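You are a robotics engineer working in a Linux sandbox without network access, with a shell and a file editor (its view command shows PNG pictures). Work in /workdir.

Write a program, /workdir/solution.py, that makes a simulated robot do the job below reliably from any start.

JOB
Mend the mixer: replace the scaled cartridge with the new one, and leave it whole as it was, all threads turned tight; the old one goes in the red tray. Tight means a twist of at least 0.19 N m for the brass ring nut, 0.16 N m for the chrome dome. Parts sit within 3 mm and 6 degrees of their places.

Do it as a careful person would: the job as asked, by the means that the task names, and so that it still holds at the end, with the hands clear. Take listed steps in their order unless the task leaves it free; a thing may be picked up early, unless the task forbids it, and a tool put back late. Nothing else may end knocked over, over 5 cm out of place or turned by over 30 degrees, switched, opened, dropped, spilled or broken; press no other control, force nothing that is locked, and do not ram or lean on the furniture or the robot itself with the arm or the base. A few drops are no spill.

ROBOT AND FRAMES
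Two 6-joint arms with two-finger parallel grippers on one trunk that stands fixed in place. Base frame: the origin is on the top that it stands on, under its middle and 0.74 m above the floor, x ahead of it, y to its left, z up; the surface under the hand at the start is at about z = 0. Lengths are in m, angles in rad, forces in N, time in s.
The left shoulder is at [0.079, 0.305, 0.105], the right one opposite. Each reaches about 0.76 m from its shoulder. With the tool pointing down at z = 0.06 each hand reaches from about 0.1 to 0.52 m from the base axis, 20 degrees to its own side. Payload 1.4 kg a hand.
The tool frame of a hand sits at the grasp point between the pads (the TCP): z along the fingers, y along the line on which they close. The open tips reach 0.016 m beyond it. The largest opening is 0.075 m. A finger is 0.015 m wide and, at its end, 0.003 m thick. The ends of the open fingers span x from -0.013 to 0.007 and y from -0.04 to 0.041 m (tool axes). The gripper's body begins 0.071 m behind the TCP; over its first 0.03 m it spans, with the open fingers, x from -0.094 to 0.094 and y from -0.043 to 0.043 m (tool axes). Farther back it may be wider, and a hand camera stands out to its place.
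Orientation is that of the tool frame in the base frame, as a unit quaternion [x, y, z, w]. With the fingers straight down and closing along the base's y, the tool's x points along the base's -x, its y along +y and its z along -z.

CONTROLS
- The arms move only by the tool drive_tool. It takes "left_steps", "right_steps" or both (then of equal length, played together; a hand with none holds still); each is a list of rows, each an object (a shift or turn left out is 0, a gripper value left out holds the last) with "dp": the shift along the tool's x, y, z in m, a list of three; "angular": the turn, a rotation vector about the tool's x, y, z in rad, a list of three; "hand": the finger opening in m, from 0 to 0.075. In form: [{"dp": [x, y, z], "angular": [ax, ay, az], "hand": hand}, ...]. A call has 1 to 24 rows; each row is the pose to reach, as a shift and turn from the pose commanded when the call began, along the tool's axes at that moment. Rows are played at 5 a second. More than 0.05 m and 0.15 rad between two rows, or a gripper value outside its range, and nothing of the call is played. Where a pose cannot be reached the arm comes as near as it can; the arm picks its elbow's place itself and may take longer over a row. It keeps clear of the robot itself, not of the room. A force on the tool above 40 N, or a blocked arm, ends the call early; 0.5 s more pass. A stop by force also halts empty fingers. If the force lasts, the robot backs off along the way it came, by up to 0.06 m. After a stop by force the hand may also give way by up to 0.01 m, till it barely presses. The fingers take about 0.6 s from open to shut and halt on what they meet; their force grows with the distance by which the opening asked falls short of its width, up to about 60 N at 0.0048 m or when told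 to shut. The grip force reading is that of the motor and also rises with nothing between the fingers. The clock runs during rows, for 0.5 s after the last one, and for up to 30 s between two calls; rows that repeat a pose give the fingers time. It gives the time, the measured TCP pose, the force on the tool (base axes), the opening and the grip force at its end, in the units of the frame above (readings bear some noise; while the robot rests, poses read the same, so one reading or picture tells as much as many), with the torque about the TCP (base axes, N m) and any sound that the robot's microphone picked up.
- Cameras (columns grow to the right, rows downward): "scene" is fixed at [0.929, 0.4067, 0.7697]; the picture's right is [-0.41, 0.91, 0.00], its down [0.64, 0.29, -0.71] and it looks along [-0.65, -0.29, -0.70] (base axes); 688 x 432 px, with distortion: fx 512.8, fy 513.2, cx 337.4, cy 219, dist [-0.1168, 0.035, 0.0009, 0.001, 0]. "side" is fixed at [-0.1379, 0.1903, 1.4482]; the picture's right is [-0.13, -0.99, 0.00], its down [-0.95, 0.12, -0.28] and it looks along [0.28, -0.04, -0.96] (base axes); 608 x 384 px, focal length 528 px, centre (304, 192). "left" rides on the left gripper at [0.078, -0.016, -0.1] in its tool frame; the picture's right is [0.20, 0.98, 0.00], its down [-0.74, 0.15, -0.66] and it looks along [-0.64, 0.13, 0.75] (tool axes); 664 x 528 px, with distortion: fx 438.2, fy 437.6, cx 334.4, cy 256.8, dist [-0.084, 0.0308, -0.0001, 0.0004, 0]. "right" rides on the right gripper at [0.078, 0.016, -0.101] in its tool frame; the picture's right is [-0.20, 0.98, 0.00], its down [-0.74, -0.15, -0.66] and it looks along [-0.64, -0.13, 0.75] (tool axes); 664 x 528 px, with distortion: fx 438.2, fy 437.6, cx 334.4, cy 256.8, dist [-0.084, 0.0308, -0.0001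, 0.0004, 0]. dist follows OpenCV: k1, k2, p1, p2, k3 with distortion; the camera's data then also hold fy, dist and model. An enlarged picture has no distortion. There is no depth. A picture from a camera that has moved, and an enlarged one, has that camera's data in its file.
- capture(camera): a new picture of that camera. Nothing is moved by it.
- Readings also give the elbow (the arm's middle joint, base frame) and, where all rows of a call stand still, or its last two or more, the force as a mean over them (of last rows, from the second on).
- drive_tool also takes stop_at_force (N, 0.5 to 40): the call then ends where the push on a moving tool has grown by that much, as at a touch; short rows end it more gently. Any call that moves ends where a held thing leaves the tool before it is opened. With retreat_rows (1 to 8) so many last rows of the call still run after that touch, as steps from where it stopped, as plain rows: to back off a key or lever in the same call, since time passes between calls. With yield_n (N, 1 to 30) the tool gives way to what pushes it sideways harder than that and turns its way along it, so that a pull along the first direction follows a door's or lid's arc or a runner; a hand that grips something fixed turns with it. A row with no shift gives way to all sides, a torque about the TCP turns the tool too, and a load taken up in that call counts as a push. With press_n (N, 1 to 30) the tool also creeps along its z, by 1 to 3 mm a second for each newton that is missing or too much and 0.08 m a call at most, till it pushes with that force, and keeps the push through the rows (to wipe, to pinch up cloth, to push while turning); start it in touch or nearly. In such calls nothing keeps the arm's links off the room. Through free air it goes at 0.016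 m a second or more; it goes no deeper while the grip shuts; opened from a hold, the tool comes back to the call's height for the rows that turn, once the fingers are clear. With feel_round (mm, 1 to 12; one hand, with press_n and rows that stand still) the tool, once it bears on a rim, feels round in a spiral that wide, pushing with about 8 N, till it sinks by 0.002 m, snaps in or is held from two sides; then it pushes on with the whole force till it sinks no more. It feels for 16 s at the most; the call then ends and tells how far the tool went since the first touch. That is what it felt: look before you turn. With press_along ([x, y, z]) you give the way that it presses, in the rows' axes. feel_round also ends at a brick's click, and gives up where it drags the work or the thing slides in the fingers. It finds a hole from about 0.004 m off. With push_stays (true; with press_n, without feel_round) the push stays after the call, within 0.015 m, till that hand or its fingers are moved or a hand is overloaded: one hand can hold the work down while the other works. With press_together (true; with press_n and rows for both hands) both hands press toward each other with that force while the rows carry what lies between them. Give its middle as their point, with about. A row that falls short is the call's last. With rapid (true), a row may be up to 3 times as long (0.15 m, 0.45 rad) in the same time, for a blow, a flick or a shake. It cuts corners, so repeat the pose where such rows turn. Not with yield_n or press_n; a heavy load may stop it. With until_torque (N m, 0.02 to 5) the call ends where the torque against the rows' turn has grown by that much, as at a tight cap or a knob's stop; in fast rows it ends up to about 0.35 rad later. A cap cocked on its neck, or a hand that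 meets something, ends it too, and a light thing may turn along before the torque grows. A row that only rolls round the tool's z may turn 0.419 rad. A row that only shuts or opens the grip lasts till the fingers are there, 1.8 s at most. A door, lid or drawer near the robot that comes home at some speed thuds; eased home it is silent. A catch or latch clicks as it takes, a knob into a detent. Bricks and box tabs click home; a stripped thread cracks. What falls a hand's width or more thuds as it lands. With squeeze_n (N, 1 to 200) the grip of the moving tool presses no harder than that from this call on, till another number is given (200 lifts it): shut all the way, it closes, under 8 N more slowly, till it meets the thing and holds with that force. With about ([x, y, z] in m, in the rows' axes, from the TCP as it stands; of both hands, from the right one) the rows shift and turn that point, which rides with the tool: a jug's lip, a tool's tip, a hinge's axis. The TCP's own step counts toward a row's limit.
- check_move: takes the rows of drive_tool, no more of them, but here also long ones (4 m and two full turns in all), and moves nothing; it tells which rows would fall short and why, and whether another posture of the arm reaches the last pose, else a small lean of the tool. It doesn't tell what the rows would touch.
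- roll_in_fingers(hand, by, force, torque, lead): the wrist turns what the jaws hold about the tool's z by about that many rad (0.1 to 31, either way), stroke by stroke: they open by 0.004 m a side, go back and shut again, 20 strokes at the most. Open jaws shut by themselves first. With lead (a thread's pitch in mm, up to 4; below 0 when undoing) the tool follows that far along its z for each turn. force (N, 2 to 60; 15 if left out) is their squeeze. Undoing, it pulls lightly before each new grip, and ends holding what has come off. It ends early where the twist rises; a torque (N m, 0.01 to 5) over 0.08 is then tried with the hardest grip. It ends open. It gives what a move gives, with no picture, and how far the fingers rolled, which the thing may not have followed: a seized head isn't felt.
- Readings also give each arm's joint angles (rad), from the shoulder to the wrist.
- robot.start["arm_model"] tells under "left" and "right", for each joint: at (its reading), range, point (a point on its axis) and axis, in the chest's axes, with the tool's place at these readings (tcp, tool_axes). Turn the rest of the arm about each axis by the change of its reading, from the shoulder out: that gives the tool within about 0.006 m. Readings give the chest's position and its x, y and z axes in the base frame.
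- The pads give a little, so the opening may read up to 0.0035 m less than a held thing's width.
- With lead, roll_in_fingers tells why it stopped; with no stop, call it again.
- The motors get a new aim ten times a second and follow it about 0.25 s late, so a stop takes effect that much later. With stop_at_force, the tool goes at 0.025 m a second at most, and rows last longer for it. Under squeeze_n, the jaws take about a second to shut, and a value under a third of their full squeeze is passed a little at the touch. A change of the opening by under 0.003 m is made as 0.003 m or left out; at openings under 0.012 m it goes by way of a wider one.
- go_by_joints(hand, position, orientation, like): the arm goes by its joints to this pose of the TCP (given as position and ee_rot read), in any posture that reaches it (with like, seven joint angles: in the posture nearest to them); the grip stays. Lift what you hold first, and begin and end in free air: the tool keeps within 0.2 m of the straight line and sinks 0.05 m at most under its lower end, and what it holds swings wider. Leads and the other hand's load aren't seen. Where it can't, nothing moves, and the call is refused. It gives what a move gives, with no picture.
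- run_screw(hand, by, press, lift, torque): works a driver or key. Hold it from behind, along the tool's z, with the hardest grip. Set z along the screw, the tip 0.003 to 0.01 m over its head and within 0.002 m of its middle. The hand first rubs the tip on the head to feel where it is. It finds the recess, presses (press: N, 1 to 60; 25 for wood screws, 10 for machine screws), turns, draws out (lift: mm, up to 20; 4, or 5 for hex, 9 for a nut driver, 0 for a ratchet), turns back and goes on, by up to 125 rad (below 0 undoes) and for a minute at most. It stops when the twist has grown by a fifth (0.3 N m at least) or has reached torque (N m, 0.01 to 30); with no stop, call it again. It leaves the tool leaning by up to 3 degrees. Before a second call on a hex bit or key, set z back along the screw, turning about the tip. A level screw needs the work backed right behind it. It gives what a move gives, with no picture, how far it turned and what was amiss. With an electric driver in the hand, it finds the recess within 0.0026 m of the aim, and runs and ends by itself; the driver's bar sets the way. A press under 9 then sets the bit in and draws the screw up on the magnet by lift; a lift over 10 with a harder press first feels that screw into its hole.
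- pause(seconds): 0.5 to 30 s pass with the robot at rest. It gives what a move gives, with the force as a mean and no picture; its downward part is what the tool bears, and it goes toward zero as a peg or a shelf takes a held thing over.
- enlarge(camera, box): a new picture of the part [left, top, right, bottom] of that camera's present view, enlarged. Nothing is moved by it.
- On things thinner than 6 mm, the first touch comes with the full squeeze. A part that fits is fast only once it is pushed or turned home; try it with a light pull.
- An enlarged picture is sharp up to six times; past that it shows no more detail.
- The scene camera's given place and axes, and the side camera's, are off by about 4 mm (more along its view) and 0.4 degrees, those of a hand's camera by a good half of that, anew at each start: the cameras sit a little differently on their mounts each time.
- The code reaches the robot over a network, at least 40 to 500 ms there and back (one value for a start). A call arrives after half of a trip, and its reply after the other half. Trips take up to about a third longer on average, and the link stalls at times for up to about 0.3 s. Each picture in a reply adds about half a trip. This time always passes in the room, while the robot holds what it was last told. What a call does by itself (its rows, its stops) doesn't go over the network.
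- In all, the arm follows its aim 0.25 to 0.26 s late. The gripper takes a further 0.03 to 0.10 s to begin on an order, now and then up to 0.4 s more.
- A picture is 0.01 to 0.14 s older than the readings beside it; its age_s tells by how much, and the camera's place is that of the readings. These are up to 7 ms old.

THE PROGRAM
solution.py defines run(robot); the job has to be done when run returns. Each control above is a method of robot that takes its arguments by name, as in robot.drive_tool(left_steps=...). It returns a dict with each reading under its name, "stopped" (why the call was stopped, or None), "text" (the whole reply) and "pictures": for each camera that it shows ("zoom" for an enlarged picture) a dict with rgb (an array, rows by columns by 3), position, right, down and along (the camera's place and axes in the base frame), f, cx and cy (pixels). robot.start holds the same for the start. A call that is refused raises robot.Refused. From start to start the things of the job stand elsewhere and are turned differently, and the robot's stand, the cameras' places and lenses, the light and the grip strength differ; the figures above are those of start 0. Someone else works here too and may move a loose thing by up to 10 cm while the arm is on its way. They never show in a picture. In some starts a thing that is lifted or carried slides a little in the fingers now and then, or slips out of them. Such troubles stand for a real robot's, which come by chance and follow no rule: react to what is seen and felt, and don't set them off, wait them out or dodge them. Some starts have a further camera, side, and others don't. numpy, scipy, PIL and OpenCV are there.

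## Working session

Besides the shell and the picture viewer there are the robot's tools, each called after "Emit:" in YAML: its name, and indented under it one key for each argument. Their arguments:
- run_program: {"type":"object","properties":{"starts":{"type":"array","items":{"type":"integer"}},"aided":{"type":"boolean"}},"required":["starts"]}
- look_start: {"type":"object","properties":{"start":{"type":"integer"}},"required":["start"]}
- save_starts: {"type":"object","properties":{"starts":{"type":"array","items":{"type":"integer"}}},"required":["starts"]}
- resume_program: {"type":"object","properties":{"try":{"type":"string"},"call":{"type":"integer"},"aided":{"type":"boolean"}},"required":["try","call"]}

Start 0 reads:
t: 0.0
left_position: [0.2926, 0.3769, 0.131]
left_ee_rot: [-0.001, 1.0, 0.0, -0.003]
left_ft_force: [-1.2, 0.2, 0.5]
left_wrist_torque: [-0.02, 0.05, -0.01]
left_width: 0.075
left_gripper_force: 0.0
left_joint angles: [-0.271, 0.059, 0.0, 1.742, 1.346, 1.573, -0.269]
left_elbow: [0.0939, 0.31, 0.3692]
right_position: [0.3989, -0.2981, 0.124]
right_ee_rot: [0.001, 1.0, 0.002, 0.003]
right_ft_force: [-0.5, 0.5, 0.1]
right_wrist_torque: [0.02, 0.01, 0.02]
right_width: 0.075
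right_gripper_force: 0.0
right_joint angles: [0.003, 0.431, 0.0, 1.3, 1.405, 1.567, 0.005]
right_elbow: [0.1911, -0.2989, 0.345]
chest position: [0.0, -0.0001, 0.105]
chest axes: [[1.0, 0.0, 0.0], [0.0, 1.0, 0.0], [0.0, 0.0, 1.0]]
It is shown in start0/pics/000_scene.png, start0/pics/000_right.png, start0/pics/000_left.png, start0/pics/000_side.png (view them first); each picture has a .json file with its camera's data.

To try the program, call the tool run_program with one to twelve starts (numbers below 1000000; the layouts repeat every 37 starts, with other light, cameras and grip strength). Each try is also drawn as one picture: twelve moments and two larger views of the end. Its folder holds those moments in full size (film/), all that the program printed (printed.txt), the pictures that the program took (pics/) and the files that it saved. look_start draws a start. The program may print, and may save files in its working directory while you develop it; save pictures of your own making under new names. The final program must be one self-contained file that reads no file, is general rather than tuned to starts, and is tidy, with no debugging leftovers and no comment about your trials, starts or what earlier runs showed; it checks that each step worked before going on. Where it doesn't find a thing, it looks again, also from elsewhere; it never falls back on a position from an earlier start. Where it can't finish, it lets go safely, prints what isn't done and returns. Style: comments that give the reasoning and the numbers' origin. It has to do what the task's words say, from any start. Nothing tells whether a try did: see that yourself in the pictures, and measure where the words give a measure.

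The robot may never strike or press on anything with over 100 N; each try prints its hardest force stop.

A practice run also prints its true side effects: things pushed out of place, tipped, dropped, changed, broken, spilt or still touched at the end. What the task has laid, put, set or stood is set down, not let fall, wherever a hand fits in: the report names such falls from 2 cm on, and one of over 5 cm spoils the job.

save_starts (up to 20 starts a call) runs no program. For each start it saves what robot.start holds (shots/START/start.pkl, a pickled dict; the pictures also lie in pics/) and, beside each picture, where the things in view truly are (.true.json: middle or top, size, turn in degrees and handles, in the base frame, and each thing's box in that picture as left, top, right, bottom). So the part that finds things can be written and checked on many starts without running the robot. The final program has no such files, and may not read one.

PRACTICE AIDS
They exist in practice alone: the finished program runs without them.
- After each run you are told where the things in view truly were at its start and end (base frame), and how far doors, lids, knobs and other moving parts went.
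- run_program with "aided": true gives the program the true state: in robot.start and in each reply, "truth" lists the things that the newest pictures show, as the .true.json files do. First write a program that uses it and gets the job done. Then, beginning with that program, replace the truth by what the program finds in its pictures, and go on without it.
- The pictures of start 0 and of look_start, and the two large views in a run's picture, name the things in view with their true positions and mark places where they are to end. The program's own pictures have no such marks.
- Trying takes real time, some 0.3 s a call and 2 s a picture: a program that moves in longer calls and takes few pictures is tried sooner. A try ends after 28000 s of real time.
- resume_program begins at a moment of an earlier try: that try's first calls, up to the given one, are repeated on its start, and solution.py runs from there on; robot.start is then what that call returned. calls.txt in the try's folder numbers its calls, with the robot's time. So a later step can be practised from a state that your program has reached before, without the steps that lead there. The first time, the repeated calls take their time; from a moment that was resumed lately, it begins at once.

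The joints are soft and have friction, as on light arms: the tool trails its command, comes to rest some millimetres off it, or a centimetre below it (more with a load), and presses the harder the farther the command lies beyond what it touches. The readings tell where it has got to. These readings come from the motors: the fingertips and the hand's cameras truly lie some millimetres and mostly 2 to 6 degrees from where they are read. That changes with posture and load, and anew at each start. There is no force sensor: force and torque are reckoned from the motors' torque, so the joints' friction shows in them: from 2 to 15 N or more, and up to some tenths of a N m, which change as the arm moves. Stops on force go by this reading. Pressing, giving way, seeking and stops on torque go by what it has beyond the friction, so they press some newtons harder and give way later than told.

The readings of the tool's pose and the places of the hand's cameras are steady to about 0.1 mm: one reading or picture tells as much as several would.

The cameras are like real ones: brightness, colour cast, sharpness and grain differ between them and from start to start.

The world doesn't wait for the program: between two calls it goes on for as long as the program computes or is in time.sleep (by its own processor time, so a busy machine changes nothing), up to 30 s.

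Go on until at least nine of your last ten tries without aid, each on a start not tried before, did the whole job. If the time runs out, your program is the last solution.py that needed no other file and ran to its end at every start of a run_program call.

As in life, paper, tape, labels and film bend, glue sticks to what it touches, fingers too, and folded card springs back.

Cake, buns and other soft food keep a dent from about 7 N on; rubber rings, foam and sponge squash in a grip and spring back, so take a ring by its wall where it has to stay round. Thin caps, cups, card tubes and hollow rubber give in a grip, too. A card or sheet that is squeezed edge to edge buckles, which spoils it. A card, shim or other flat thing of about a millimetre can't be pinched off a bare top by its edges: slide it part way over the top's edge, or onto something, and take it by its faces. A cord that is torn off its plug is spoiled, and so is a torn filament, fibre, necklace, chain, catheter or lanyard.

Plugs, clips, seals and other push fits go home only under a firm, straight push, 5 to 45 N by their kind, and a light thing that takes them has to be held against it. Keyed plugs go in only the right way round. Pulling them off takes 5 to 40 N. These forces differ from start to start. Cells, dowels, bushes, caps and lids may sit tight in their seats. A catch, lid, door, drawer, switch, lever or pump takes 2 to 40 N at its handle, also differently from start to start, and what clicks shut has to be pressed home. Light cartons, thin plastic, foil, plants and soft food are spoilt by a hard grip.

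```bash
cd /workdir; ls -laR . | head -50; cat start0/pics/*.json; nproc; python3 -c "import cv2, scipy, numpy; print(cv2.__version__, scipy.__version__, numpy.__version__)"
```

```text
.:
total 16
drwxr-xr-x  4 agent agent 4096 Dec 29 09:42 .
drwxr-xr-x 22 root  root  4096 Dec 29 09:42 ..
drwxr-xr-x  2 agent agent 4096 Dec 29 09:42 pics
drwxr-xr-x  3 agent agent 4096 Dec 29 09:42 start0

./pics:
total 8
drwxr-xr-x 2 agent agent 4096 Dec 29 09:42 .
drwxr-xr-x 4 agent agent 4096 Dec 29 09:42 ..

./start0:
total 12
drwxr-xr-x 3 agent agent 4096 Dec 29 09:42 .
drwxr-xr-x 4 agent agent 4096 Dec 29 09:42 ..
drwxr-xr-x 2 agent agent 4096 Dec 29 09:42 pics

./start0/pics:
total 1540
drwxr-xr-x 2 agent agent   4096 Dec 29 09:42 .
drwxr-xr-x 3 agent agent   4096 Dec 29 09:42 ..
-rw-r--r-- 1 agent agent    276 Jan  1  1970 000_left.json
-rw-r--r-- 1 agent agent 444517 Jan  1  1970 000_left.png
-rw-r--r-- 1 agent agent    277 Jan  1  1970 000_right.json
-rw-r--r-- 1 agent agent 325266 Jan  1  1970 000_right.png
-rw-r--r-- 1 agent agent    269 Jan  1  1970 000_scene.json
-rw-r--r-- 1 agent agent 391279 Jan  1  1970 000_scene.png
-rw-r--r-- 1 agent agent    197 Jan  1  1970 000_side.json
-rw-r--r-- 1 agent agent 383916 Jan  1  1970 000_side.png
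{"position": [0.2137, 0.3602, 0.2327], "right": [-0.2061, 0.9786, 0.0026], "down": [0.7409, 0.1543, 0.6537], "along": [0.6393, 0.1366, -0.7567], "f": 438.2, "cx": 334.4, "cy": 256.8, "fy": 437.6, "dist": [-0.084, 0.0308, -0.0001, 0.0004, 0], "model": "radial", "age_s": 0.018}{"position": [0.3203, -0.2816, 0.2245], "right": [0.204, 0.9789, 0.0049], "down": [0.7351, -0.1565, 0.6596], "along": [0.6465, -0.1309, -0.7516], "f": 438.2, "cx": 334.4, "cy": 256.8, "fy": 437.6, "dist": [-0.084, 0.0308, -0.0001, 0.0004, 0], "model": "radial", "age_s": 0.027}{"position": [0.929, 0.4067, 0.7697], "right": [-0.412, 0.9112, 0.0], "down": [0.6406, 0.2896, -0.7112], "along": [-0.648, -0.293, -0.703], "f": 512.8, "cx": 337.4, "cy": 219.0, "fy": 513.2, "dist": [-0.1168, 0.035, 0.0009, 0.001, 0], "model": "radial", "age_s": 0.022}{"position": [-0.1379, 0.1903, 1.4482], "right": [-0.1262, -0.992, 0.0], "down": [-0.9513, 0.121, -0.2835], "along": [0.2813, -0.0358, -0.959], "f": 527.5, "cx": 304.0, "cy": 192.0, "age_s": 0.022}2
4.12.0 1.16.1 2.3.5
```

View /workdir/start0/pics/000_scene.png

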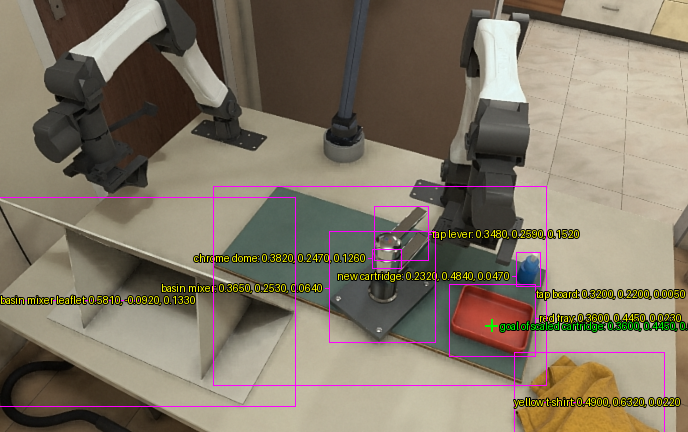

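View /workdir/start0/pics/000_right.png

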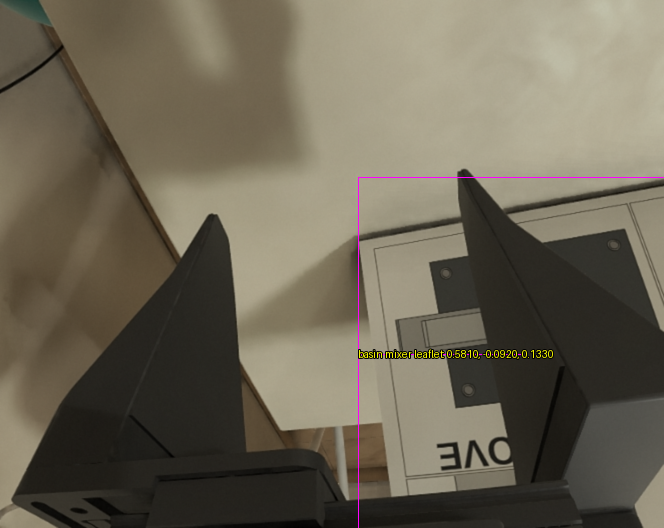

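View /workdir/start0/pics/000_left.png

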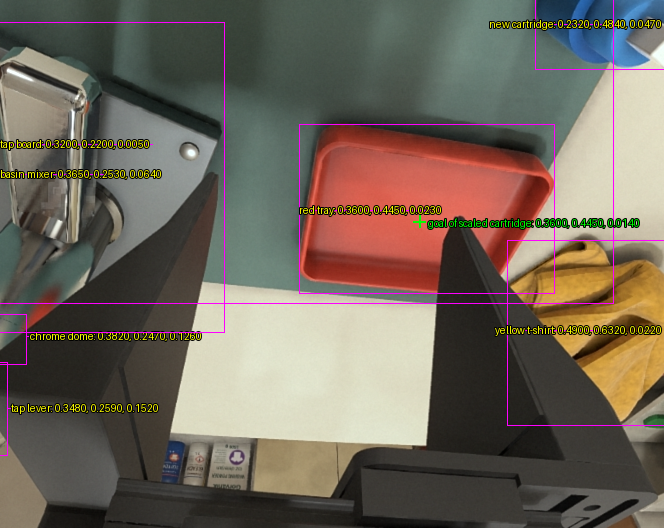

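View /workdir/start0/pics/000_side.png

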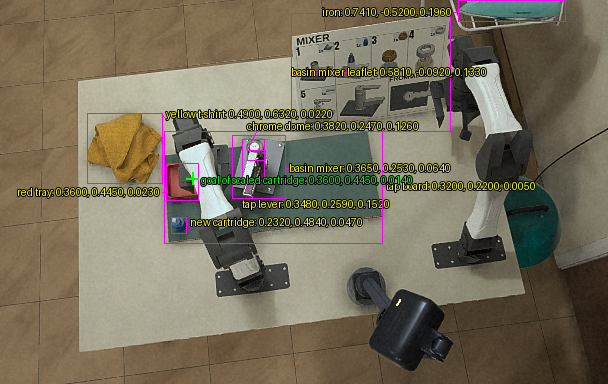

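Emit:
save_starts:
  starts: [0,1,2,3,4,5,6,7,8,9,10,11,12,13,14,15,16,17,18,19]

```text
shots/0: start.pkl, pics/000_scene.true.json, pics/000_right.true.json, pics/000_left.true.json, pics/000_side.true.json
shots/1: start.pkl, pics/000_scene.true.json, pics/000_right.true.json, pics/000_left.true.json, pics/000_side.true.json
shots/2: start.pkl, pics/000_scene.true.json, pics/000_right.true.json, pics/000_left.true.json, pics/000_side.true.json
shots/3: start.pkl, pics/000_scene.true.json, pics/000_right.true.json, pics/000_left.true.json, pics/000_side.true.json
shots/4: start.pkl, pics/000_scene.true.json, pics/000_right.true.json, pics/000_left.true.json, pics/000_side.true.json
shots/5: start.pkl, pics/000_scene.true.json, pics/000_right.true.json, pics/000_left.true.json, pics/000_side.true.json
shots/6: start.pkl, pics/000_scene.true.json, pics/000_right.true.json, pics/000_left.true.json, pics/000_side.true.json
shots/7: start.pkl, pics/000_scene.true.json, pics/000_right.true.json, pics/000_left.true.json, pics/000_side.true.json
shots/8: start.pkl, pics/000_scene.true.json, pics/000_right.true.json, pics/000_left.true.json, pics/000_side.true.json
shots/9: start.pkl, pics/000_scene.true.json, pics/000_right.true.json, pics/000_left.true.json, pics/000_side.true.json
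shots/10: start.pkl, pics/000_scene.true.json, pics/000_right.true.json, pics/000_left.true.json, pics/000_side.true.json
shots/11: start.pkl, pics/000_scene.true.json, pics/000_right.true.json, pics/000_left.true.json, pics/000_side.true.json
shots/12: start.pkl, pics/000_scene.true.json, pics/000_right.true.json, pics/000_left.true.json, pics/000_side.true.json
shots/13: start.pkl, pics/000_scene.true.json, pics/000_right.true.json, pics/000_left.true.json, pics/000_side.true.json
shots/14: start.pkl, pics/000_scene.true.json, pics/000_right.true.json, pics/000_left.true.json, pics/000_side.true.json
shots/15: start.pkl, pics/000_scene.true.json, pics/000_right.true.json, pics/000_left.true.json, pics/000_side.true.json
shots/16: start.pkl, pics/000_scene.true.json, pics/000_right.true.json, pics/000_left.true.json, pics/000_side.true.json
shots/17: start.pkl, pics/000_scene.true.json, pics/000_right.true.json, pics/000_left.true.json, pics/000_side.true.json
shots/18: start.pkl, pics/000_scene.true.json, pics/000_right.true.json, pics/000_left.true.json, pics/000_side.true.json
shots/19: start.pkl, pics/000_scene.true.json, pics/000_right.true.json, pics/000_left.true.json, pics/000_side.true.json
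```

Emit:
look_start:
  start: 1

```text
t: 0.0
left_position: [0.293, 0.377, 0.1289]
left_ee_rot: [-0.002, 1.0, 0.002, -0.001]
left_ft_force: [0.3, 0.2, 0.6]
left_wrist_torque: [-0.01, 0.02, 0.0]
left_width: 0.075
left_gripper_force: 0.1
left_joint angles: [-0.271, 0.058, 0.0, 1.751, 1.333, 1.574, -0.267]
left_elbow: [0.094, 0.309, 0.3691]
right_position: [0.3995, -0.2975, 0.1079]
right_ee_rot: [0.0, 1.0, 0.002, 0.004]
right_ft_force: [-0.9, 0.6, 0.1]
right_wrist_torque: [-0.02, 0.02, 0.0]
right_width: 0.075
right_gripper_force: 0.0
right_joint angles: [0.005, 0.428, 0.0, 1.37, 1.337, 1.567, 0.005]
right_elbow: [0.1899, -0.2989, 0.3448]
chest position: [-0.0, -0.0001, 0.105]
chest axes: [[1.0, 0.0, 0.0], [0.0, 1.0, 0.0], [0.0, 0.0, 1.0]]
pictures: runs/002_start1/pics/000_scene.png, runs/002_start1/pics/000_right.png, runs/002_start1/pics/000_left.png, runs/002_start1/pics/000_side.png
```

```bash
cd /workdir; cat shots/0/pics/000_scene.true.json; echo; cat shots/0/pics/000_side.true.json; echo; python3 -c "
import pickle
d=pickle.load(open('shots/0/start.pkl','rb'))
for k,v in d.items():
    if k!='pictures': print(k,':',v)
print({k:list(v.keys()) for k,v in d['pictures'].items()})
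"
```

```text
{"time_s": 0.0, "things": [{"name": "new cartridge", "centre": [0.232, 0.484, 0.047], "size": [0.035, 0.037, 0.073], "yaw": 71.0, "tilt": 0, "foot_top_z": [0.01, 0.083], "box": [516, 252, 540, 286]}, {"name": "chrome dome", "centre": [0.382, 0.247, 0.126], "size": [0.046, 0.046, 0.016], "yaw": 161.0, "tilt": 0, "foot_top_z": [0.118, 0.135], "box": [372, 249, 401, 268]}, {"name": "tap lever", "centre": [0.348, 0.259, 0.152], "size": [0.118, 0.045, 0.032], "yaw": 161.0, "tilt": 0, "foot_top_z": [0.136, 0.168], "box": [374, 206, 428, 260]}, {"name": "scrap", "top": [0.36, 0.445, 0.014], "size": [0.124, 0.094], "yaw": -90.0}, {"name": "red tray", "centre": [0.36, 0.445, 0.023], "size": [0.13, 0.1, 0.025], "yaw": -90.0, "tilt": 0, "foot_top_z": [0.01, 0.035], "box": [449, 284, 535, 356]}, {"name": "basin mixer", "centre": [0.365, 0.253, 0.064], "size": [0.196, 0.12, 0.108], "yaw": 161.0, "tilt": 0, "foot_top_z": [0.01, 0.118], "box": [329, 231, 435, 342]}, {"name": "tap board", "centre": [0.32, 0.22, 0.005], "size": [0.6, 0.26, 0.01], "yaw": -90.0, "tilt": 0, "foot_top_z": [0.0, 0.01], "box": [213, 186, 546, 385]}, {"name": "basin mixer leaflet", "centre": [0.581, -0.092, 0.133], "size": [0.42, 0.193, 0.265], "yaw": -88.0, "tilt": 0, "foot_top_z": [0.0, 0.265], "box": [-1, 197, 295, 406]}, {"name": "yellow t-shirt", "centre": [0.49, 0.632, 0.022], "corners": [[0.459, 0.738, 0.01], [0.374, 0.576, 0.005], [0.508, 0.521, 0.015], [0.585, 0.635, 0.017]], "top_z": 0.065, "own_corners": [[0.513, 0.581, 0.003], [0.484, 0.636, 0.002], [0.552, 0.664, 0.001], [0.375, 0.588, 0.002]], "lies_open": 0.22, "neck": [0.455, 0.677, 0.002], "box": [514, 352, 664, 448]}, {"name": "iron", "centre": [0.741, -0.52, 0.196], "size": [0.28, 0.115, 0.151], "yaw": -90.0, "tilt": 0, "foot_top_z":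 [0.12, 0.272], "handles": [[0.742, -0.53, 0.249]]}]}
{"time_s": 0.0, "things": [{"name": "new cartridge", "centre": [0.232, 0.484, 0.047], "size": [0.035, 0.037, 0.073], "yaw": 71.0, "tilt": 0, "foot_top_z": [0.01, 0.083], "box": [171, 217, 186, 233]}, {"name": "chrome dome", "centre": [0.382, 0.247, 0.126], "size": [0.046, 0.046, 0.016], "yaw": 161.0, "tilt": 0, "foot_top_z": [0.118, 0.135], "box": [247, 150, 265, 160]}, {"name": "tap lever", "centre": [0.348, 0.259, 0.152], "size": [0.118, 0.045, 0.032], "yaw": 161.0, "tilt": 0, "foot_top_z": [0.136, 0.168], "box": [242, 139, 264, 180]}, {"name": "scrap", "top": [0.36, 0.445, 0.014], "size": [0.124, 0.094], "yaw": -90.0}, {"name": "red tray", "centre": [0.36, 0.445, 0.023], "size": [0.13, 0.1, 0.025], "yaw": -90.0, "tilt": 0, "foot_top_z": [0.01, 0.035], "box": [166, 163, 198, 200]}, {"name": "basin mixer", "centre": [0.365, 0.253, 0.064], "size": [0.196, 0.12, 0.108], "yaw": 161.0, "tilt": 0, "foot_top_z": [0.01, 0.118], "box": [232, 135, 285, 198]}, {"name": "tap board", "centre": [0.32, 0.22, 0.005], "size": [0.6, 0.26, 0.01], "yaw": -90.0, "tilt": 0, "foot_top_z": [0.0, 0.01], "box": [164, 131, 382, 243]}, {"name": "basin mixer leaflet", "centre": [0.581, -0.092, 0.133], "size": [0.42, 0.193, 0.265], "yaw": -88.0, "tilt": 0, "foot_top_z": [0.0, 0.265], "box": [291, 13, 450, 131]}, {"name": "yellow t-shirt", "centre": [0.49, 0.632, 0.022], "corners": [[0.459, 0.738, 0.01], [0.374, 0.576, 0.005], [0.508, 0.521, 0.015], [0.585, 0.635, 0.017]], "top_z": 0.065, "own_corners": [[0.513, 0.581, 0.003], [0.484, 0.636, 0.002], [0.552, 0.664, 0.001], [0.375, 0.588, 0.002]], "lies_open": 0.22, "neck": [0.455, 0.677, 0.002], "box": [87, 113, 162, 183]}, {"name": "iron", "centre": [0.741, -0.52, 0.196], "size": [0.28, 0.115, 0.151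], "yaw": -90.0, "tilt": 0, "foot_top_z": [0.12, 0.272], "handles": [[0.742, -0.53, 0.249]], "box": [458, 0, 565, 21]}]}
stopped : None
text : t: 0.0
left_position: [0.2926, 0.3769, 0.131]
left_ee_rot: [-0.001, 1.0, 0.0, -0.003]
left_ft_force: [-1.2, 0.2, 0.5]
left_wrist_torque: [-0.02, 0.05, -0.01]
left_width: 0.075
left_gripper_force: 0.0
left_joint angles: [-0.271, 0.059, 0.0, 1.742, 1.346, 1.573, -0.269]
left_elbow: [0.0939, 0.31, 0.3692]
right_position: [0.3989, -0.2981, 0.124]
right_ee_rot: [0.001, 1.0, 0.002, 0.003]
right_ft_force: [-0.5, 0.5, 0.1]
right_wrist_torque: [0.02, 0.01, 0.02]
right_width: 0.075
right_gripper_force: 0.0
right_joint angles: [0.003, 0.431, 0.0, 1.3, 1.405, 1.567, 0.005]
right_elbow: [0.1911, -0.2989, 0.345]
chest position: [0.0, -0.0001, 0.105]
chest axes: [[1.0, 0.0, 0.0], [0.0, 1.0, 0.0], [0.0, 0.0, 1.0]]
t : 0.0
left_position : [0.2926, 0.3769, 0.131]
left_ee_rot : [-0.001, 1.0, 0.0, -0.003]
left_ft_force : [-1.2, 0.2, 0.5]
left_wrist_torque : [-0.02, 0.05, -0.01]
left_width : 0.075
left_gripper_force : 0.0
left_joint angles : [-0.271, 0.059, 0.0, 1.742, 1.346, 1.573, -0.269]
left_elbow : [0.0939, 0.31, 0.3692]
right_position : [0.3989, -0.2981, 0.124]
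right_ee_rot : [0.001, 1.0, 0.002, 0.003]
right_ft_force : [-0.5, 0.5, 0.1]
right_wrist_torque : [0.02, 0.01, 0.02]
right_width : 0.075
right_gripper_force : 0.0
right_joint angles : [0.003, 0.431, 0.0, 1.3, 1.405, 1.567, 0.005]
right_elbow : [0.1911, -0.2989, 0.345]
chest position : [0.0, -0.0001, 0.105]
chest axes : [[1.0, 0.0, 0.0], [0.0, 1.0, 0.0], [0.0, 0.0, 1.0]]
arm_model : {'left': {'at': [-0.27018, 0.05952, 0.0, 1.74114, 1.3453, 1.57272, -0.26808], 'range': [[-2.58309, 3.01942], [-1.53589, 2.05949], [0.0, 0.0], [0.03491, 3.05433], [-1.53589, 1.53589], [0.03491, 3.10669], [-2.05949, 2.05949]], 'point': [[0.06, 0.3, -0.0409], [0.0793, 0.3053, 0.0], [0.0793, 0.3053, 0.0], [0.0944, 0.3095, 0.2636], [0.3375, 0.3768, 0.2662], [0.3752, 0.3873, 0.192], [0.337, 0.3768, 0.1569]], 'axis': [[0.0, 0.0, -1.0], [-0.2669, 0.9637, 0.0], [0.0, 0.0, 0.0], [-0.2669, 0.9637, 0.0], [-0.2669, 0.9637, 0.0], [0.9637, 0.2669, -0.0044], [0.0048, -0.0007, 1.0]], 'slides': [False, False, False, False, False, False, False], 'tcp': [0.2924, 0.3768, 0.0261], 'tool_axes': [[-1.0, -0.0021, 0.0048], [-0.0021, 1.0, 0.0007], [-0.0048, 0.0007, -1.0]]}, 'right': {'at': [0.00367, 0.43197, 0.0, 1.3001, 1.40516, 1.56783, 0.00611], 'range': [[-2.58309, 3.01942], [-1.53589, 2.05949], [0.0, 0.0], [0.03491, 3.05433], [-1.53589, 1.53589], [0.03491, 3.10669], [-2.05949, 2.05949]], 'point': [[0.06, -0.3, -0.0409], [0.08, -0.2999, 0.0], [0.08, -0.2999, 0.0], [0.1905, -0.2995, 0.2398], [0.442, -0.2985, 0.2597], [0.4818, -0.2984, 0.1859], [0.4425, -0.2985, 0.1504]], 'axis': [[0.0, 0.0, 1.0], [-0.0037, 1.0, 0.0], [0.0, 0.0, 0.0], [-0.0037, 1.0, 0.0], [-0.0037, 1.0, 0.0], [-1.0, -0.0037, -0.0045], [0.0045, 0.003, -1.0]], 'slides': [False, False, False, False, False, False, False], 'tcp': [0.399, -0.298, 0.0192], 'tool_axes':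 [[-1.0, 0.0023, -0.0045], [0.0023, 1.0, 0.003], [0.0045, 0.003, -1.0]]}}
{'scene': ['position', 'right', 'down', 'along', 'f', 'cx', 'cy', 'fy', 'dist', 'model', 'age_s', 'rgb'], 'right': ['position', 'right', 'down', 'along', 'f', 'cx', 'cy', 'fy', 'dist', 'model', 'age_s', 'rgb'], 'left': ['position', 'right', 'down', 'along', 'f', 'cx', 'cy', 'fy', 'dist', 'model', 'age_s', 'rgb'], 'side': ['position', 'right', 'down', 'along', 'f', 'cx', 'cy', 'age_s', 'rgb']}
```

View /workdir/runs/002_start1/pics/000_scene.png

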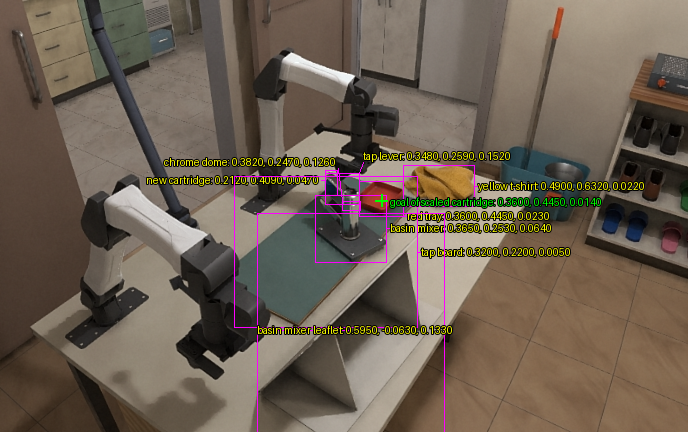

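Emit:
save_starts:
  starts: [20,21,22,23,24,25,26,27,28,29,30,31,32,33,34,35,36]

```text
shots/20: start.pkl, pics/000_scene.true.json, pics/000_right.true.json, pics/000_left.true.json, pics/000_side.true.json
shots/21: start.pkl, pics/000_scene.true.json, pics/000_right.true.json, pics/000_left.true.json, pics/000_side.true.json
shots/22: start.pkl, pics/000_scene.true.json, pics/000_right.true.json, pics/000_left.true.json, pics/000_side.true.json
shots/23: start.pkl, pics/000_scene.true.json, pics/000_right.true.json, pics/000_left.true.json, pics/000_side.true.json
shots/24: start.pkl, pics/000_scene.true.json, pics/000_right.true.json, pics/000_left.true.json, pics/000_side.true.json
shots/25: start.pkl, pics/000_scene.true.json, pics/000_right.true.json, pics/000_left.true.json, pics/000_side.true.json
shots/26: start.pkl, pics/000_scene.true.json, pics/000_right.true.json, pics/000_left.true.json, pics/000_side.true.json
shots/27: start.pkl, pics/000_scene.true.json, pics/000_right.true.json, pics/000_left.true.json, pics/000_side.true.json
shots/28: start.pkl, pics/000_scene.true.json, pics/000_right.true.json, pics/000_left.true.json, pics/000_side.true.json
shots/29: start.pkl, pics/000_scene.true.json, pics/000_right.true.json, pics/000_left.true.json, pics/000_side.true.json
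shots/30: start.pkl, pics/000_scene.true.json, pics/000_right.true.json, pics/000_left.true.json, pics/000_side.true.json
shots/31: start.pkl, pics/000_scene.true.json, pics/000_right.true.json, pics/000_left.true.json, pics/000_side.true.json
shots/32: start.pkl, pics/000_scene.true.json, pics/000_right.true.json, pics/000_left.true.json, pics/000_side.true.json
shots/33: start.pkl, pics/000_scene.true.json, pics/000_right.true.json, pics/000_left.true.json, pics/000_side.true.json
shots/34: start.pkl, pics/000_scene.true.json, pics/000_right.true.json, pics/000_left.true.json, pics/000_side.true.json
shots/35: start.pkl, pics/000_scene.true.json, pics/000_right.true.json, pics/000_left.true.json, pics/000_side.true.json
shots/36: start.pkl, pics/000_scene.true.json, pics/000_right.true.json, pics/000_left.true.json, pics/000_side.true.json
```

```bash
cd /workdir; cat > tab.py <<'E'
import json,glob,pickle
import numpy as np
for s in range(37):
    th={}
    for f in glob.glob(f'shots/{s}/pics/*.true.json'):
        for t in json.load(open(f))['things']: th[t['name']]=t
    d=pickle.load(open(f'shots/{s}/start.pkl','rb'))
    print(s,list(d['pictures']), 'scene',np.round(d['pictures']['scene']['position'],2), 'side', np.round(d['pictures']['side']['position'],2) if 'side' in d['pictures'] else None, d['left_position'], d['right_position'])
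    for n in ['new cartridge','chrome dome','tap lever','red tray','basin mixer','tap board','basin mixer leaflet']:
        if n in th: print('    ',n,th[n]['centre'],th[n]['size'],th[n]['yaw'])
    print('    others',[(n,th[n].get('centre')) for n in th if n not in ['new cartridge','chrome dome','tap lever','red tray','basin mixer','tap board','basin mixer leaflet','scrap']])
E
python3 tab.py | head -170
```

```text
0 ['scene', 'right', 'left', 'side'] scene [0.93 0.41 0.77] side [-0.14  0.19  1.45] [0.2926, 0.3769, 0.131] [0.3989, -0.2981, 0.124]
     new cartridge [0.232, 0.484, 0.047] [0.035, 0.037, 0.073] 71.0
     chrome dome [0.382, 0.247, 0.126] [0.046, 0.046, 0.016] 161.0
     tap lever [0.348, 0.259, 0.152] [0.118, 0.045, 0.032] 161.0
     red tray [0.36, 0.445, 0.023] [0.13, 0.1, 0.025] -90.0
     basin mixer [0.365, 0.253, 0.064] [0.196, 0.12, 0.108] 161.0
     tap board [0.32, 0.22, 0.005] [0.6, 0.26, 0.01] -90.0
     basin mixer leaflet [0.581, -0.092, 0.133] [0.42, 0.193, 0.265] -88.0
    others [('yellow t-shirt', [0.49, 0.632, 0.022]), ('iron', [0.741, -0.52, 0.196])]
1 ['scene', 'right', 'left', 'side'] scene [ 0.96 -0.71  0.89] side [-0.35 -0.55  0.55] [0.293, 0.377, 0.1289] [0.3995, -0.2975, 0.1079]
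     new cartridge [0.212, 0.409, 0.047] [0.035, 0.037, 0.073] 83.0
     chrome dome [0.382, 0.247, 0.126] [0.046, 0.046, 0.016] 161.0
     tap lever [0.348, 0.259, 0.152] [0.118, 0.045, 0.032] 161.0
     red tray [0.36, 0.445, 0.023] [0.13, 0.1, 0.025] -90.0
     basin mixer [0.365, 0.253, 0.064] [0.196, 0.12, 0.108] 161.0
     tap board [0.32, 0.22, 0.005] [0.6, 0.26, 0.01] -90.0
     basin mixer leaflet [0.595, -0.063, 0.133] [0.42, 0.193, 0.265] -93.0
    others [('yellow t-shirt', [0.49, 0.632, 0.022])]
2 ['scene', 'right', 'left', 'side'] scene [0.86 0.46 0.81] side [-0.24  0.3   1.41] [0.2933, 0.376, 0.1317] [0.3991, -0.2979, 0.1212]
     new cartridge [0.194, 0.442, 0.047] [0.035, 0.037, 0.073] 3.0
     chrome dome [0.382, 0.247, 0.126] [0.046, 0.046, 0.016] 161.0
     tap lever [0.348, 0.259, 0.152] [0.118, 0.045, 0.032] 161.0
     red tray [0.36, 0.445, 0.023] [0.13, 0.1, 0.025] -90.0
     basin mixer [0.365, 0.253, 0.064] [0.196, 0.12, 0.108] 161.0
     tap board [0.32, 0.22, 0.005] [0.6, 0.26, 0.01] -90.0
     basin mixer leaflet [0.594, -0.117, 0.133] [0.42, 0.193, 0.265] -91.0
    others [('yellow t-shirt', [0.49, 0.632, 0.022]), ('iron', [0.741, -0.52, 0.196])]
3 ['scene', 'right', 'left', 'side'] scene [0.06 0.76 0.79] side [-0.05 -0.11  1.08] [0.3997, 0.2976, 0.1151] [0.3986, -0.2981, 0.1309]
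     new cartridge [0.137, 0.23, 0.017] [0.035, 0.037, 0.073] 85.0
     chrome dome [0.335, 0.195, 0.126] [0.046, 0.046, 0.016] -180.0
     tap lever [0.299, 0.195, 0.152] [0.118, 0.045, 0.032] -180.0
     red tray [0.36, 0.345, 0.023] [0.13, 0.1, 0.025] -90.0
     basin mixer [0.317, 0.195, 0.064] [0.196, 0.12, 0.108] -180.0
     tap board [0.32, 0.12, 0.005] [0.6, 0.26, 0.01] -90.0
     basin mixer leaflet [0.593, -0.146, 0.133] [0.42, 0.193, 0.265] -95.0
    others [('yellow t-shirt', [0.49, 0.532, 0.022])]
4 ['scene', 'right', 'left', 'side'] scene [-0.19 -0.7   1.24] side [-0.14 -0.84  0.49] [0.3977, 0.2978, 0.1318] [0.3972, -0.2983, 0.1311]
     new cartridge [0.215, 0.383, 0.047] [0.035, 0.037, 0.073] 29.0
     chrome dome [0.335, 0.195, 0.126] [0.046, 0.046, 0.016] -180.0
     tap lever [0.299, 0.195, 0.152] [0.118, 0.045, 0.032] -180.0
     red tray [0.36, 0.345, 0.023] [0.13, 0.1, 0.025] -90.0
     basin mixer [0.317, 0.195, 0.064] [0.196, 0.12, 0.108] -180.0
     tap board [0.32, 0.12, 0.005] [0.6, 0.26, 0.01] -90.0
     basin mixer leaflet [0.589, -0.236, 0.133] [0.42, 0.193, 0.265] -86.0
    others [('yellow t-shirt', [0.49, 0.532, 0.022])]
5 ['scene', 'right', 'left', 'side'] scene [-0.25 -0.8   1.08] side [ 0.23 -0.15  1.14] [0.3984, 0.2983, 0.1328] [0.3972, -0.2981, 0.1321]
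     new cartridge [0.2, 0.356, 0.047] [0.035, 0.037, 0.073] 134.0
     chrome dome [0.335, 0.195, 0.126] [0.046, 0.046, 0.016] -180.0
     tap lever [0.299, 0.195, 0.152] [0.118, 0.045, 0.032] -180.0
     red tray [0.36, 0.345, 0.023] [0.13, 0.1, 0.025] -90.0
     basin mixer [0.317, 0.195, 0.064] [0.196, 0.12, 0.108] -180.0
     tap board [0.32, 0.12, 0.005] [0.6, 0.26, 0.01] -90.0
     basin mixer leaflet [0.593, -0.186, 0.133] [0.42, 0.193, 0.265] -91.0
    others [('yellow t-shirt', [0.49, 0.532, 0.022])]
6 ['scene', 'right', 'left', 'side'] scene [ 0.76 -0.23  0.91] side [-0.17  0.31  1.44] [0.2928, 0.3767, 0.1357] [0.3977, -0.2978, 0.1362]
     new cartridge [0.133, 0.405, 0.017] [0.035, 0.037, 0.073] -86.0
     chrome dome [0.382, 0.247, 0.126] [0.046, 0.046, 0.016] 161.0
     tap lever [0.348, 0.259, 0.152] [0.118, 0.045, 0.032] 161.0
     red tray [0.36, 0.445, 0.023] [0.13, 0.1, 0.025] -90.0
     basin mixer [0.365, 0.253, 0.064] [0.196, 0.12, 0.108] 161.0
     tap board [0.32, 0.22, 0.005] [0.6, 0.26, 0.01] -90.0
     basin mixer leaflet [0.587, -0.12, 0.133] [0.42, 0.193, 0.265] -92.0
    others [('yellow t-shirt', [0.49, 0.632, 0.022])]
7 ['scene', 'right', 'left', 'side'] scene [ 1.12 -0.42  1.59] side [-0.19  0.65  0.9 ] [0.293, 0.3771, 0.1332] [0.399, -0.2976, 0.1339]
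     new cartridge [0.131, 0.443, 0.018] [0.035, 0.037, 0.073] -85.0
     chrome dome [0.382, 0.247, 0.126] [0.046, 0.046, 0.016] 161.0
     tap lever [0.348, 0.259, 0.152] [0.118, 0.045, 0.032] 161.0
     red tray [0.36, 0.445, 0.023] [0.13, 0.1, 0.025] -90.0
     basin mixer [0.365, 0.253, 0.064] [0.196, 0.12, 0.108] 161.0
     tap board [0.32, 0.22, 0.005] [0.6, 0.26, 0.01] -90.0
     basin mixer leaflet [0.613, -0.133, 0.133] [0.42, 0.193, 0.265] -91.0
    others [('yellow t-shirt', [0.49, 0.632, 0.022]), ('iron', [0.741, -0.52, 0.196])]
8 ['scene', 'right', 'left', 'side'] scene [-0.   -0.44  0.94] side [-0.06  0.3   1.09] [0.2931, 0.3767, 0.1348] [0.3976, -0.2982, 0.135]
     new cartridge [0.215, 0.496, 0.047] [0.035, 0.037, 0.073] -75.0
     chrome dome [0.382, 0.247, 0.126] [0.046, 0.046, 0.016] 161.0
     tap lever [0.348, 0.259, 0.152] [0.118, 0.045, 0.032] 161.0
     red tray [0.36, 0.445, 0.023] [0.13, 0.1, 0.025] -90.0
     basin mixer [0.365, 0.253, 0.064] [0.196, 0.12, 0.108] 161.0
     tap board [0.32, 0.22, 0.005] [0.6, 0.26, 0.01] -90.0
     basin mixer leaflet [0.571, -0.045, 0.133] [0.42, 0.193, 0.265] -89.0
    others [('yellow t-shirt', [0.49, 0.632, 0.022]), ('iron', [0.741, -0.52, 0.196])]
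9 ['scene', 'right', 'left', 'side'] scene [-0.09  0.04  0.64] side [ 0.76 -0.14  0.96] [0.2934, 0.376, 0.1325] [0.3977, -0.2977, 0.1342]
     new cartridge [0.14, 0.453, 0.018] [0.035, 0.037, 0.073] -87.0
     chrome dome [0.382, 0.247, 0.126] [0.046, 0.046, 0.016] 161.0
     tap lever [0.348, 0.259, 0.152] [0.118, 0.045, 0.032] 161.0
     red tray [0.36, 0.445, 0.023] [0.13, 0.1, 0.025] -90.0
     basin mixer [0.365, 0.253, 0.064] [0.196, 0.12, 0.108] 161.0
     tap board [0.32, 0.22, 0.005] [0.6, 0.26, 0.01] -90.0
     basin mixer leaflet [0.594, -0.136, 0.133] [0.42, 0.193, 0.265] -95.0
    others [('yellow t-shirt', [0.49, 0.632, 0.022]), ('iron', [0.741, -0.52, 0.196])]
10 ['scene', 'right', 'left', 'side'] scene [-0.21 -0.47  0.88] side [ 0.26 -0.11  1.16] [0.3984, 0.2973, 0.1314] [0.399, -0.2981, 0.1309]
     new cartridge [0.229, 0.361, 0.047] [0.035, 0.037, 0.073] -133.0
     chrome dome [0.335, 0.195, 0.126] [0.046, 0.046, 0.016] -180.0
     tap lever [0.299, 0.195, 0.152] [0.118, 0.045, 0.032] -180.0
     red tray [0.36, 0.345, 0.023] [0.13, 0.1, 0.025] -90.0
     basin mixer [0.317, 0.195, 0.064] [0.196, 0.12, 0.108] -180.0
     tap board [0.32, 0.12, 0.005] [0.6, 0.26, 0.01] -90.0
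     basin mixer leaflet [0.6, -0.191, 0.133] [0.42, 0.193, 0.265] -87.0
    others [('yellow t-shirt', [0.49, 0.532, 0.022])]
11 ['scene', 'right', 'left', 'side'] scene [-0.09  0.03  0.63] side [-0.31 -0.88  0.98] [0.3995, 0.2976, 0.114] [0.3973, -0.298, 0.1297]
     new cartridge [0.238, 0.362, 0.047] [0.035, 0.037, 0.073] 154.0
     chrome dome [0.335, 0.195, 0.126] [0.046, 0.046, 0.016] -180.0
     tap lever [0.299, 0.195, 0.152] [0.118, 0.045, 0.032] -180.0
     red tray [0.36, 0.345, 0.023] [0.13, 0.1, 0.025] -90.0
     basin mixer [0.317, 0.195, 0.064] [0.196, 0.12, 0.108] -180.0
     tap board [0.32, 0.12, 0.005] [0.6, 0.26, 0.01] -90.0
     basin mixer leaflet [0.571, -0.219, 0.133] [0.42, 0.193, 0.265] -88.0
    others [('yellow t-shirt', [0.49, 0.532, 0.022])]
12 ['scene', 'right', 'left', 'side'] scene [-0.1   0.05  0.64] side [ 0.45 -0.56  0.87] [0.3987, 0.2982, 0.1317] [0.3987, -0.2977, 0.1309]
     new cartridge [0.228, 0.402, 0.047] [0.035, 0.037, 0.073] -3.0
     chrome dome [0.335, 0.195, 0.126] [0.046, 0.046, 0.016] -180.0
     tap lever [0.299, 0.195, 0.152] [0.118, 0.045, 0.032] -180.0
     red tray [0.36, 0.345, 0.023] [0.13, 0.1, 0.025] -90.0
     basin mixer [0.317, 0.195, 0.064] [0.196, 0.12, 0.108] -180.0
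     tap board [0.32, 0.12, 0.005] [0.6, 0.26, 0.01] -90.0
     basin mixer leaflet [0.574, -0.143, 0.133] [0.42, 0.193, 0.265] -87.0
    others [('yellow t-shirt', [0.49, 0.532, 0.022])]
13 ['scene', 'right', 'left', 'side'] scene [-0.31 -0.49  0.76] side [ 0.19 -0.32  1.09] [0.3979, 0.2979, 0.1356] [0.3986, -0.298, 0.1309]
     new cartridge [0.237, 0.396, 0.047] [0.035, 0.037, 0.073] 41.0
     chrome dome [0.335, 0.195, 0.126] [0.046, 0.046, 0.016] -180.0
     tap lever [0.299, 0.195, 0.152] [0.118, 0.045, 0.032] -180.0
     red tray [0.36, 0.345, 0.023] [0.13, 0.1, 0.025] -90.0
     basin mixer [0.317, 0.195, 0.064] [0.196, 0.12, 0.108] -180.0
     tap board [0.32, 0.12, 0.005] [0.6, 0.26, 0.01] -90.0
     basin mixer leaflet [0.593, -0.21, 0.133] [0.42, 0.193, 0.265] -94.0
    others [('yellow t-shirt', [0.49, 0.532, 0.022])]
14 ['scene', 'right', 'left', 'side'] scene [-0.29 -0.87  0.95] side [0.23 0.33 1.11] [0.3987, 0.2975, 0.1312] [0.3989, -0.298, 0.1307]
     new cartridge [0.211, 0.398, 0.047] [0.035, 0.037, 0.073] 95.0
     chrome dome [0.335, 0.195, 0.126] [0.046, 0.046, 0.016] -180.0
     tap lever [0.299, 0.195, 0.152] [0.118, 0.045, 0.032] -180.0
     red tray [0.36, 0.345, 0.023] [0.13, 0.1, 0.025] -90.0
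     basin mixer [0.317, 0.195, 0.064] [0.196, 0.12, 0.108] -180.0
     tap board [0.32, 0.12, 0.005] [0.6, 0.26, 0.01] -90.0
     basin mixer leaflet [0.586, -0.187, 0.133] [0.42, 0.193, 0.265] -95.0
    others [('yellow t-shirt', [0.49, 0.532, 0.022])]
15 ['scene', 'right', 'left', 'side'] scene [0.92 0.36 0.82] side [-0.44  0.83  1.04] [0.2936, 0.3775, 0.1235] [0.3991, -0.2978, 0.1241]
     new cartridge [0.229, 0.461, 0.047] [0.035, 0.037, 0.073] 88.0
     chrome dome [0.382, 0.247, 0.126] [0.046, 0.046, 0.016] 161.0
     tap lever [0.348, 0.259, 0.152] [0.118, 0.045, 0.032] 161.0
     red tray [0.36, 0.445, 0.023] [0.13, 0.1, 0.025] -90.0
     basin mixer [0.365, 0.253, 0.064] [0.196, 0.12, 0.108] 161.0
     tap board [0.32, 0.22, 0.005] [0.6, 0.26, 0.01] -90.0
     basin mixer leaflet [0.585, -0.119, 0.133] [0.42, 0.193, 0.265] -86.0
    others [('yellow t-shirt', [0.49, 0.632, 0.022]), ('iron', [0.741, -0.52, 0.196]), ('iron heat dial', [0.742, -0.535, 0.199])]
16 ['scene', 'right', 'left', 'side'] scene [-0.08  0.04  0.65] side [ 1.09 -0.56  0.91] [0.2933, 0.3771, 0.1236] [0.3998, -0.2977, 0.1095]
     new cartridge [0.131, 0.407, 0.018] [0.035, 0.037, 0.073] -91.0
     chrome dome [0.382, 0.248, 0.126] [0.046, 0.046, 0.016] 161.0
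     tap lever [0.348, 0.259, 0.152] [0.118, 0.045, 0.032] 161.0
     red tray [0.36, 0.445, 0.023] [0.13, 0.1, 0.025] -90.0
     basin mixer [0.365, 0.253, 0.064] [0.196, 0.12, 0.108] 161.0
     tap board [0.32, 0.22, 0.005] [0.6, 0.26, 0.01] -90.0
     basin mixer leaflet [0.603, -0.1, 0.133] [0.42, 0.193, 0.265] -87.0
    others [('yellow t-shirt', [0.49, 0.632, 0.022])]
17 ['scene', 'right', 'left', 'side'] scene [-0.11 -0.64  0.78] side [ 0.21 -0.21  1.13] [0.3981, 0.2985, 0.1313] [0.3982, -0.2977, 0.1306]
     new cartridge [0.211, 0.374, 0.047] [0.035, 0.037, 0.073] -80.0
     chrome dome [0.335, 0.195, 0.126] [0.046, 0.046, 0.016] -180.0
     tap lever [0.299, 0.195, 0.152] [0.118, 0.045, 0.032] -180.0
     red tray [0.36, 0.345, 0.023] [0.13, 0.1, 0.025] -90.0
     basin mixer [0.317, 0.195, 0.064] [0.196, 0.12, 0.108] -180.0
     tap board [0.32, 0.12, 0.005] [0.6, 0.26, 0.01] -90.0
     basin mixer leaflet [0.579, -0.181, 0.133] [0.42, 0.193, 0.265] -88.0
    others [('yellow t-shirt', [0.49, 0.532, 0.022])]
18 ['scene', 'right', 'left', 'side'] scene [-0.19 -0.76  1.16] side [-0.01  0.1   1.14] [0.3969, 0.2983, 0.1336] [0.397, -0.2977, 0.1315]
     new cartridge [0.133, 0.26, 0.017] [0.035, 0.037, 0.073] -95.0
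     chrome dome [0.335, 0.195, 0.126] [0.046, 0.046, 0.016] -180.0
     tap lever [0.299, 0.195, 0.152] [0.118, 0.045, 0.032] -180.0
     red tray [0.36, 0.345, 0.023] [0.13, 0.1, 0.025] -90.0
     basin mixer [0.317, 0.195, 0.064] [0.196, 0.12, 0.108] -180.0
     tap board [0.32, 0.12, 0.005] [0.6, 0.26, 0.01] -90.0
     basin mixer leaflet [0.608, -0.173, 0.133] [0.42, 0.193, 0.265] -90.0Traceback (most recent call last):
  File "/workdir/tab.py", line 10, in <module>
    if n in th: print('    ',n,th[n]['centre'],th[n]['size'],th[n]['yaw'])
                ~~~~~^^^^^^^^^^^^^^^^^^^^^^^^^^^^^^^^^^^^^^^^^^^^^^^^^^^^^
BrokenPipeError: [Errno 32] Broken pipe
```

```bash
cd /workdir; cat > tab.py <<'E'
import json,glob,pickle
import numpy as np
for s in range(37):
    th={}
    for f in glob.glob(f'shots/{s}/pics/*.true.json'):
        for t in json.load(open(f))['things']: th[t['name']]=t
    d=pickle.load(open(f'shots/{s}/start.pkl','rb'))
    c=th.get('new cartridge',{}); m=th.get('chrome dome',{})
    print(s,len(d['pictures']),c.get('centre'),c.get('yaw'),c.get('tilt'),m.get('centre'),m.get('yaw'),th['red tray']['centre'][:2])
E
python3 tab.py
```

```text
0 4 [0.232, 0.484, 0.047] 71.0 0 [0.382, 0.247, 0.126] 161.0 [0.36, 0.445]
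1 4 [0.212, 0.409, 0.047] 83.0 0 [0.382, 0.247, 0.126] 161.0 [0.36, 0.445]
2 4 [0.194, 0.442, 0.047] 3.0 0 [0.382, 0.247, 0.126] 161.0 [0.36, 0.445]
3 4 [0.137, 0.23, 0.017] 85.0 90 [0.335, 0.195, 0.126] -180.0 [0.36, 0.345]
4 4 [0.215, 0.383, 0.047] 29.0 0 [0.335, 0.195, 0.126] -180.0 [0.36, 0.345]
5 4 [0.2, 0.356, 0.047] 134.0 0 [0.335, 0.195, 0.126] -180.0 [0.36, 0.345]
6 4 [0.133, 0.405, 0.017] -86.0 90 [0.382, 0.247, 0.126] 161.0 [0.36, 0.445]
7 4 [0.131, 0.443, 0.018] -85.0 90 [0.382, 0.247, 0.126] 161.0 [0.36, 0.445]
8 4 [0.215, 0.496, 0.047] -75.0 0 [0.382, 0.247, 0.126] 161.0 [0.36, 0.445]
9 4 [0.14, 0.453, 0.018] -87.0 90 [0.382, 0.247, 0.126] 161.0 [0.36, 0.445]
10 4 [0.229, 0.361, 0.047] -133.0 0 [0.335, 0.195, 0.126] -180.0 [0.36, 0.345]
11 4 [0.238, 0.362, 0.047] 154.0 0 [0.335, 0.195, 0.126] -180.0 [0.36, 0.345]
12 4 [0.228, 0.402, 0.047] -3.0 0 [0.335, 0.195, 0.126] -180.0 [0.36, 0.345]
13 4 [0.237, 0.396, 0.047] 41.0 0 [0.335, 0.195, 0.126] -180.0 [0.36, 0.345]
14 4 [0.211, 0.398, 0.047] 95.0 0 [0.335, 0.195, 0.126] -180.0 [0.36, 0.345]
15 4 [0.229, 0.461, 0.047] 88.0 0 [0.382, 0.247, 0.126] 161.0 [0.36, 0.445]
16 4 [0.131, 0.407, 0.018] -91.0 90 [0.382, 0.248, 0.126] 161.0 [0.36, 0.445]
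17 4 [0.211, 0.374, 0.047] -80.0 0 [0.335, 0.195, 0.126] -180.0 [0.36, 0.345]
18 4 [0.133, 0.26, 0.017] -95.0 90 [0.335, 0.195, 0.126] -180.0 [0.36, 0.345]
19 4 [0.214, 0.402, 0.047] -84.0 0 [0.335, 0.195, 0.126] -180.0 [0.36, 0.345]
20 4 [0.217, 0.384, 0.047] -91.0 0 [0.335, 0.195, 0.126] -180.0 [0.36, 0.345]
21 4 [0.14, 0.441, 0.018] -91.0 90 [0.382, 0.247, 0.126] 161.0 [0.36, 0.445]
22 4 [0.221, 0.41, 0.047] -140.0 0 [0.335, 0.195, 0.126] -180.0 [0.36, 0.345]
23 4 [0.22, 0.384, 0.047] 26.0 0 [0.335, 0.195, 0.126] -180.0 [0.36, 0.345]
24 4 [0.241, 0.385, 0.047] -142.0 0 [0.335, 0.195, 0.126] -180.0 [0.36, 0.345]
25 4 [0.237, 0.37, 0.047] -108.0 0 [0.335, 0.195, 0.126] -180.0 [0.36, 0.345]
26 4 [0.197, 0.438, 0.047] -175.0 0 [0.382, 0.247, 0.126] 161.0 [0.36, 0.445]
27 4 [0.237, 0.296, 0.047] -59.0 0 [0.335, 0.195, 0.126] -180.0 [0.36, 0.345]
28 4 [0.236, 0.478, 0.047] 165.0 0 [0.382, 0.247, 0.126] 161.0 [0.36, 0.445]
29 4 [0.204, 0.352, 0.047] -84.0 0 [0.335, 0.195, 0.126] -180.0 [0.36, 0.345]
30 4 [0.14, 0.385, 0.016] 87.0 90 [0.382, 0.247, 0.126] 161.0 [0.36, 0.445]
31 4 [0.231, 0.39, 0.047] 131.0 0 [0.335, 0.195, 0.126] -180.0 [0.36, 0.345]
32 4 [0.237, 0.298, 0.047] -31.0 0 [0.335, 0.195, 0.126] -180.0 [0.27, 0.423]
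33 4 [0.246, 0.363, 0.047] 26.0 0 [0.335, 0.195, 0.126] -180.0 [0.353, 0.323]
34 4 [0.24, 0.398, 0.047] 65.0 0 [0.335, 0.195, 0.126] -180.0 [0.36, 0.345]
35 4 [0.244, 0.366, 0.047] -32.0 0 [0.335, 0.195, 0.126] -180.0 [0.36, 0.345]
36 4 [0.136, 0.451, 0.018] -90.0 90 [0.382, 0.248, 0.126] 161.0 [0.36, 0.445]
```

```bash
cd /workdir; cat > solution.py <<'E'
import numpy as np
def run(robot):
    r=robot.enlarge(camera='scene',box=[0,0,688,432])
    for cam in ['scene','side']:
        p=robot.start['pictures'][cam]
        def proj(P):
            d=np.array(P)-p['position']
            z=d@p['along']
            return p['cx']+p['f']*(d@p['right'])/z, p['cy']+p['f']*(d@p['down'])/z
        u,v=proj([0.56,-0.2,0.13])
        print(cam,u,v)
        H,W=p['rgb'].shape[:2]
        for (a,b,c,d) in [(-110,-75,110,75),(-110,-75,0,0),(0,-75,110,0),(-110,0,0,75),(0,0,110,75)]:
            try:
                robot.enlarge(camera=cam,box=[int(max(0,u+a)),int(max(0,v+b)),int(min(W,u+c)),int(min(H,v+d))])
            except Exception as e: print(e)
E
python3 - <<'E'
from PIL import Image
im=Image.new('RGB',(688*3,432*2))
for i,s in enumerate([11,12,13,9,3,21]):
    im.paste(Image.open(f'/workdir/shots/{s}/pics/000_scene.png'),(688*(i%3),432*(i//3)))
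im.save('/workdir/m.png')
E
```

```text
(no output)
```

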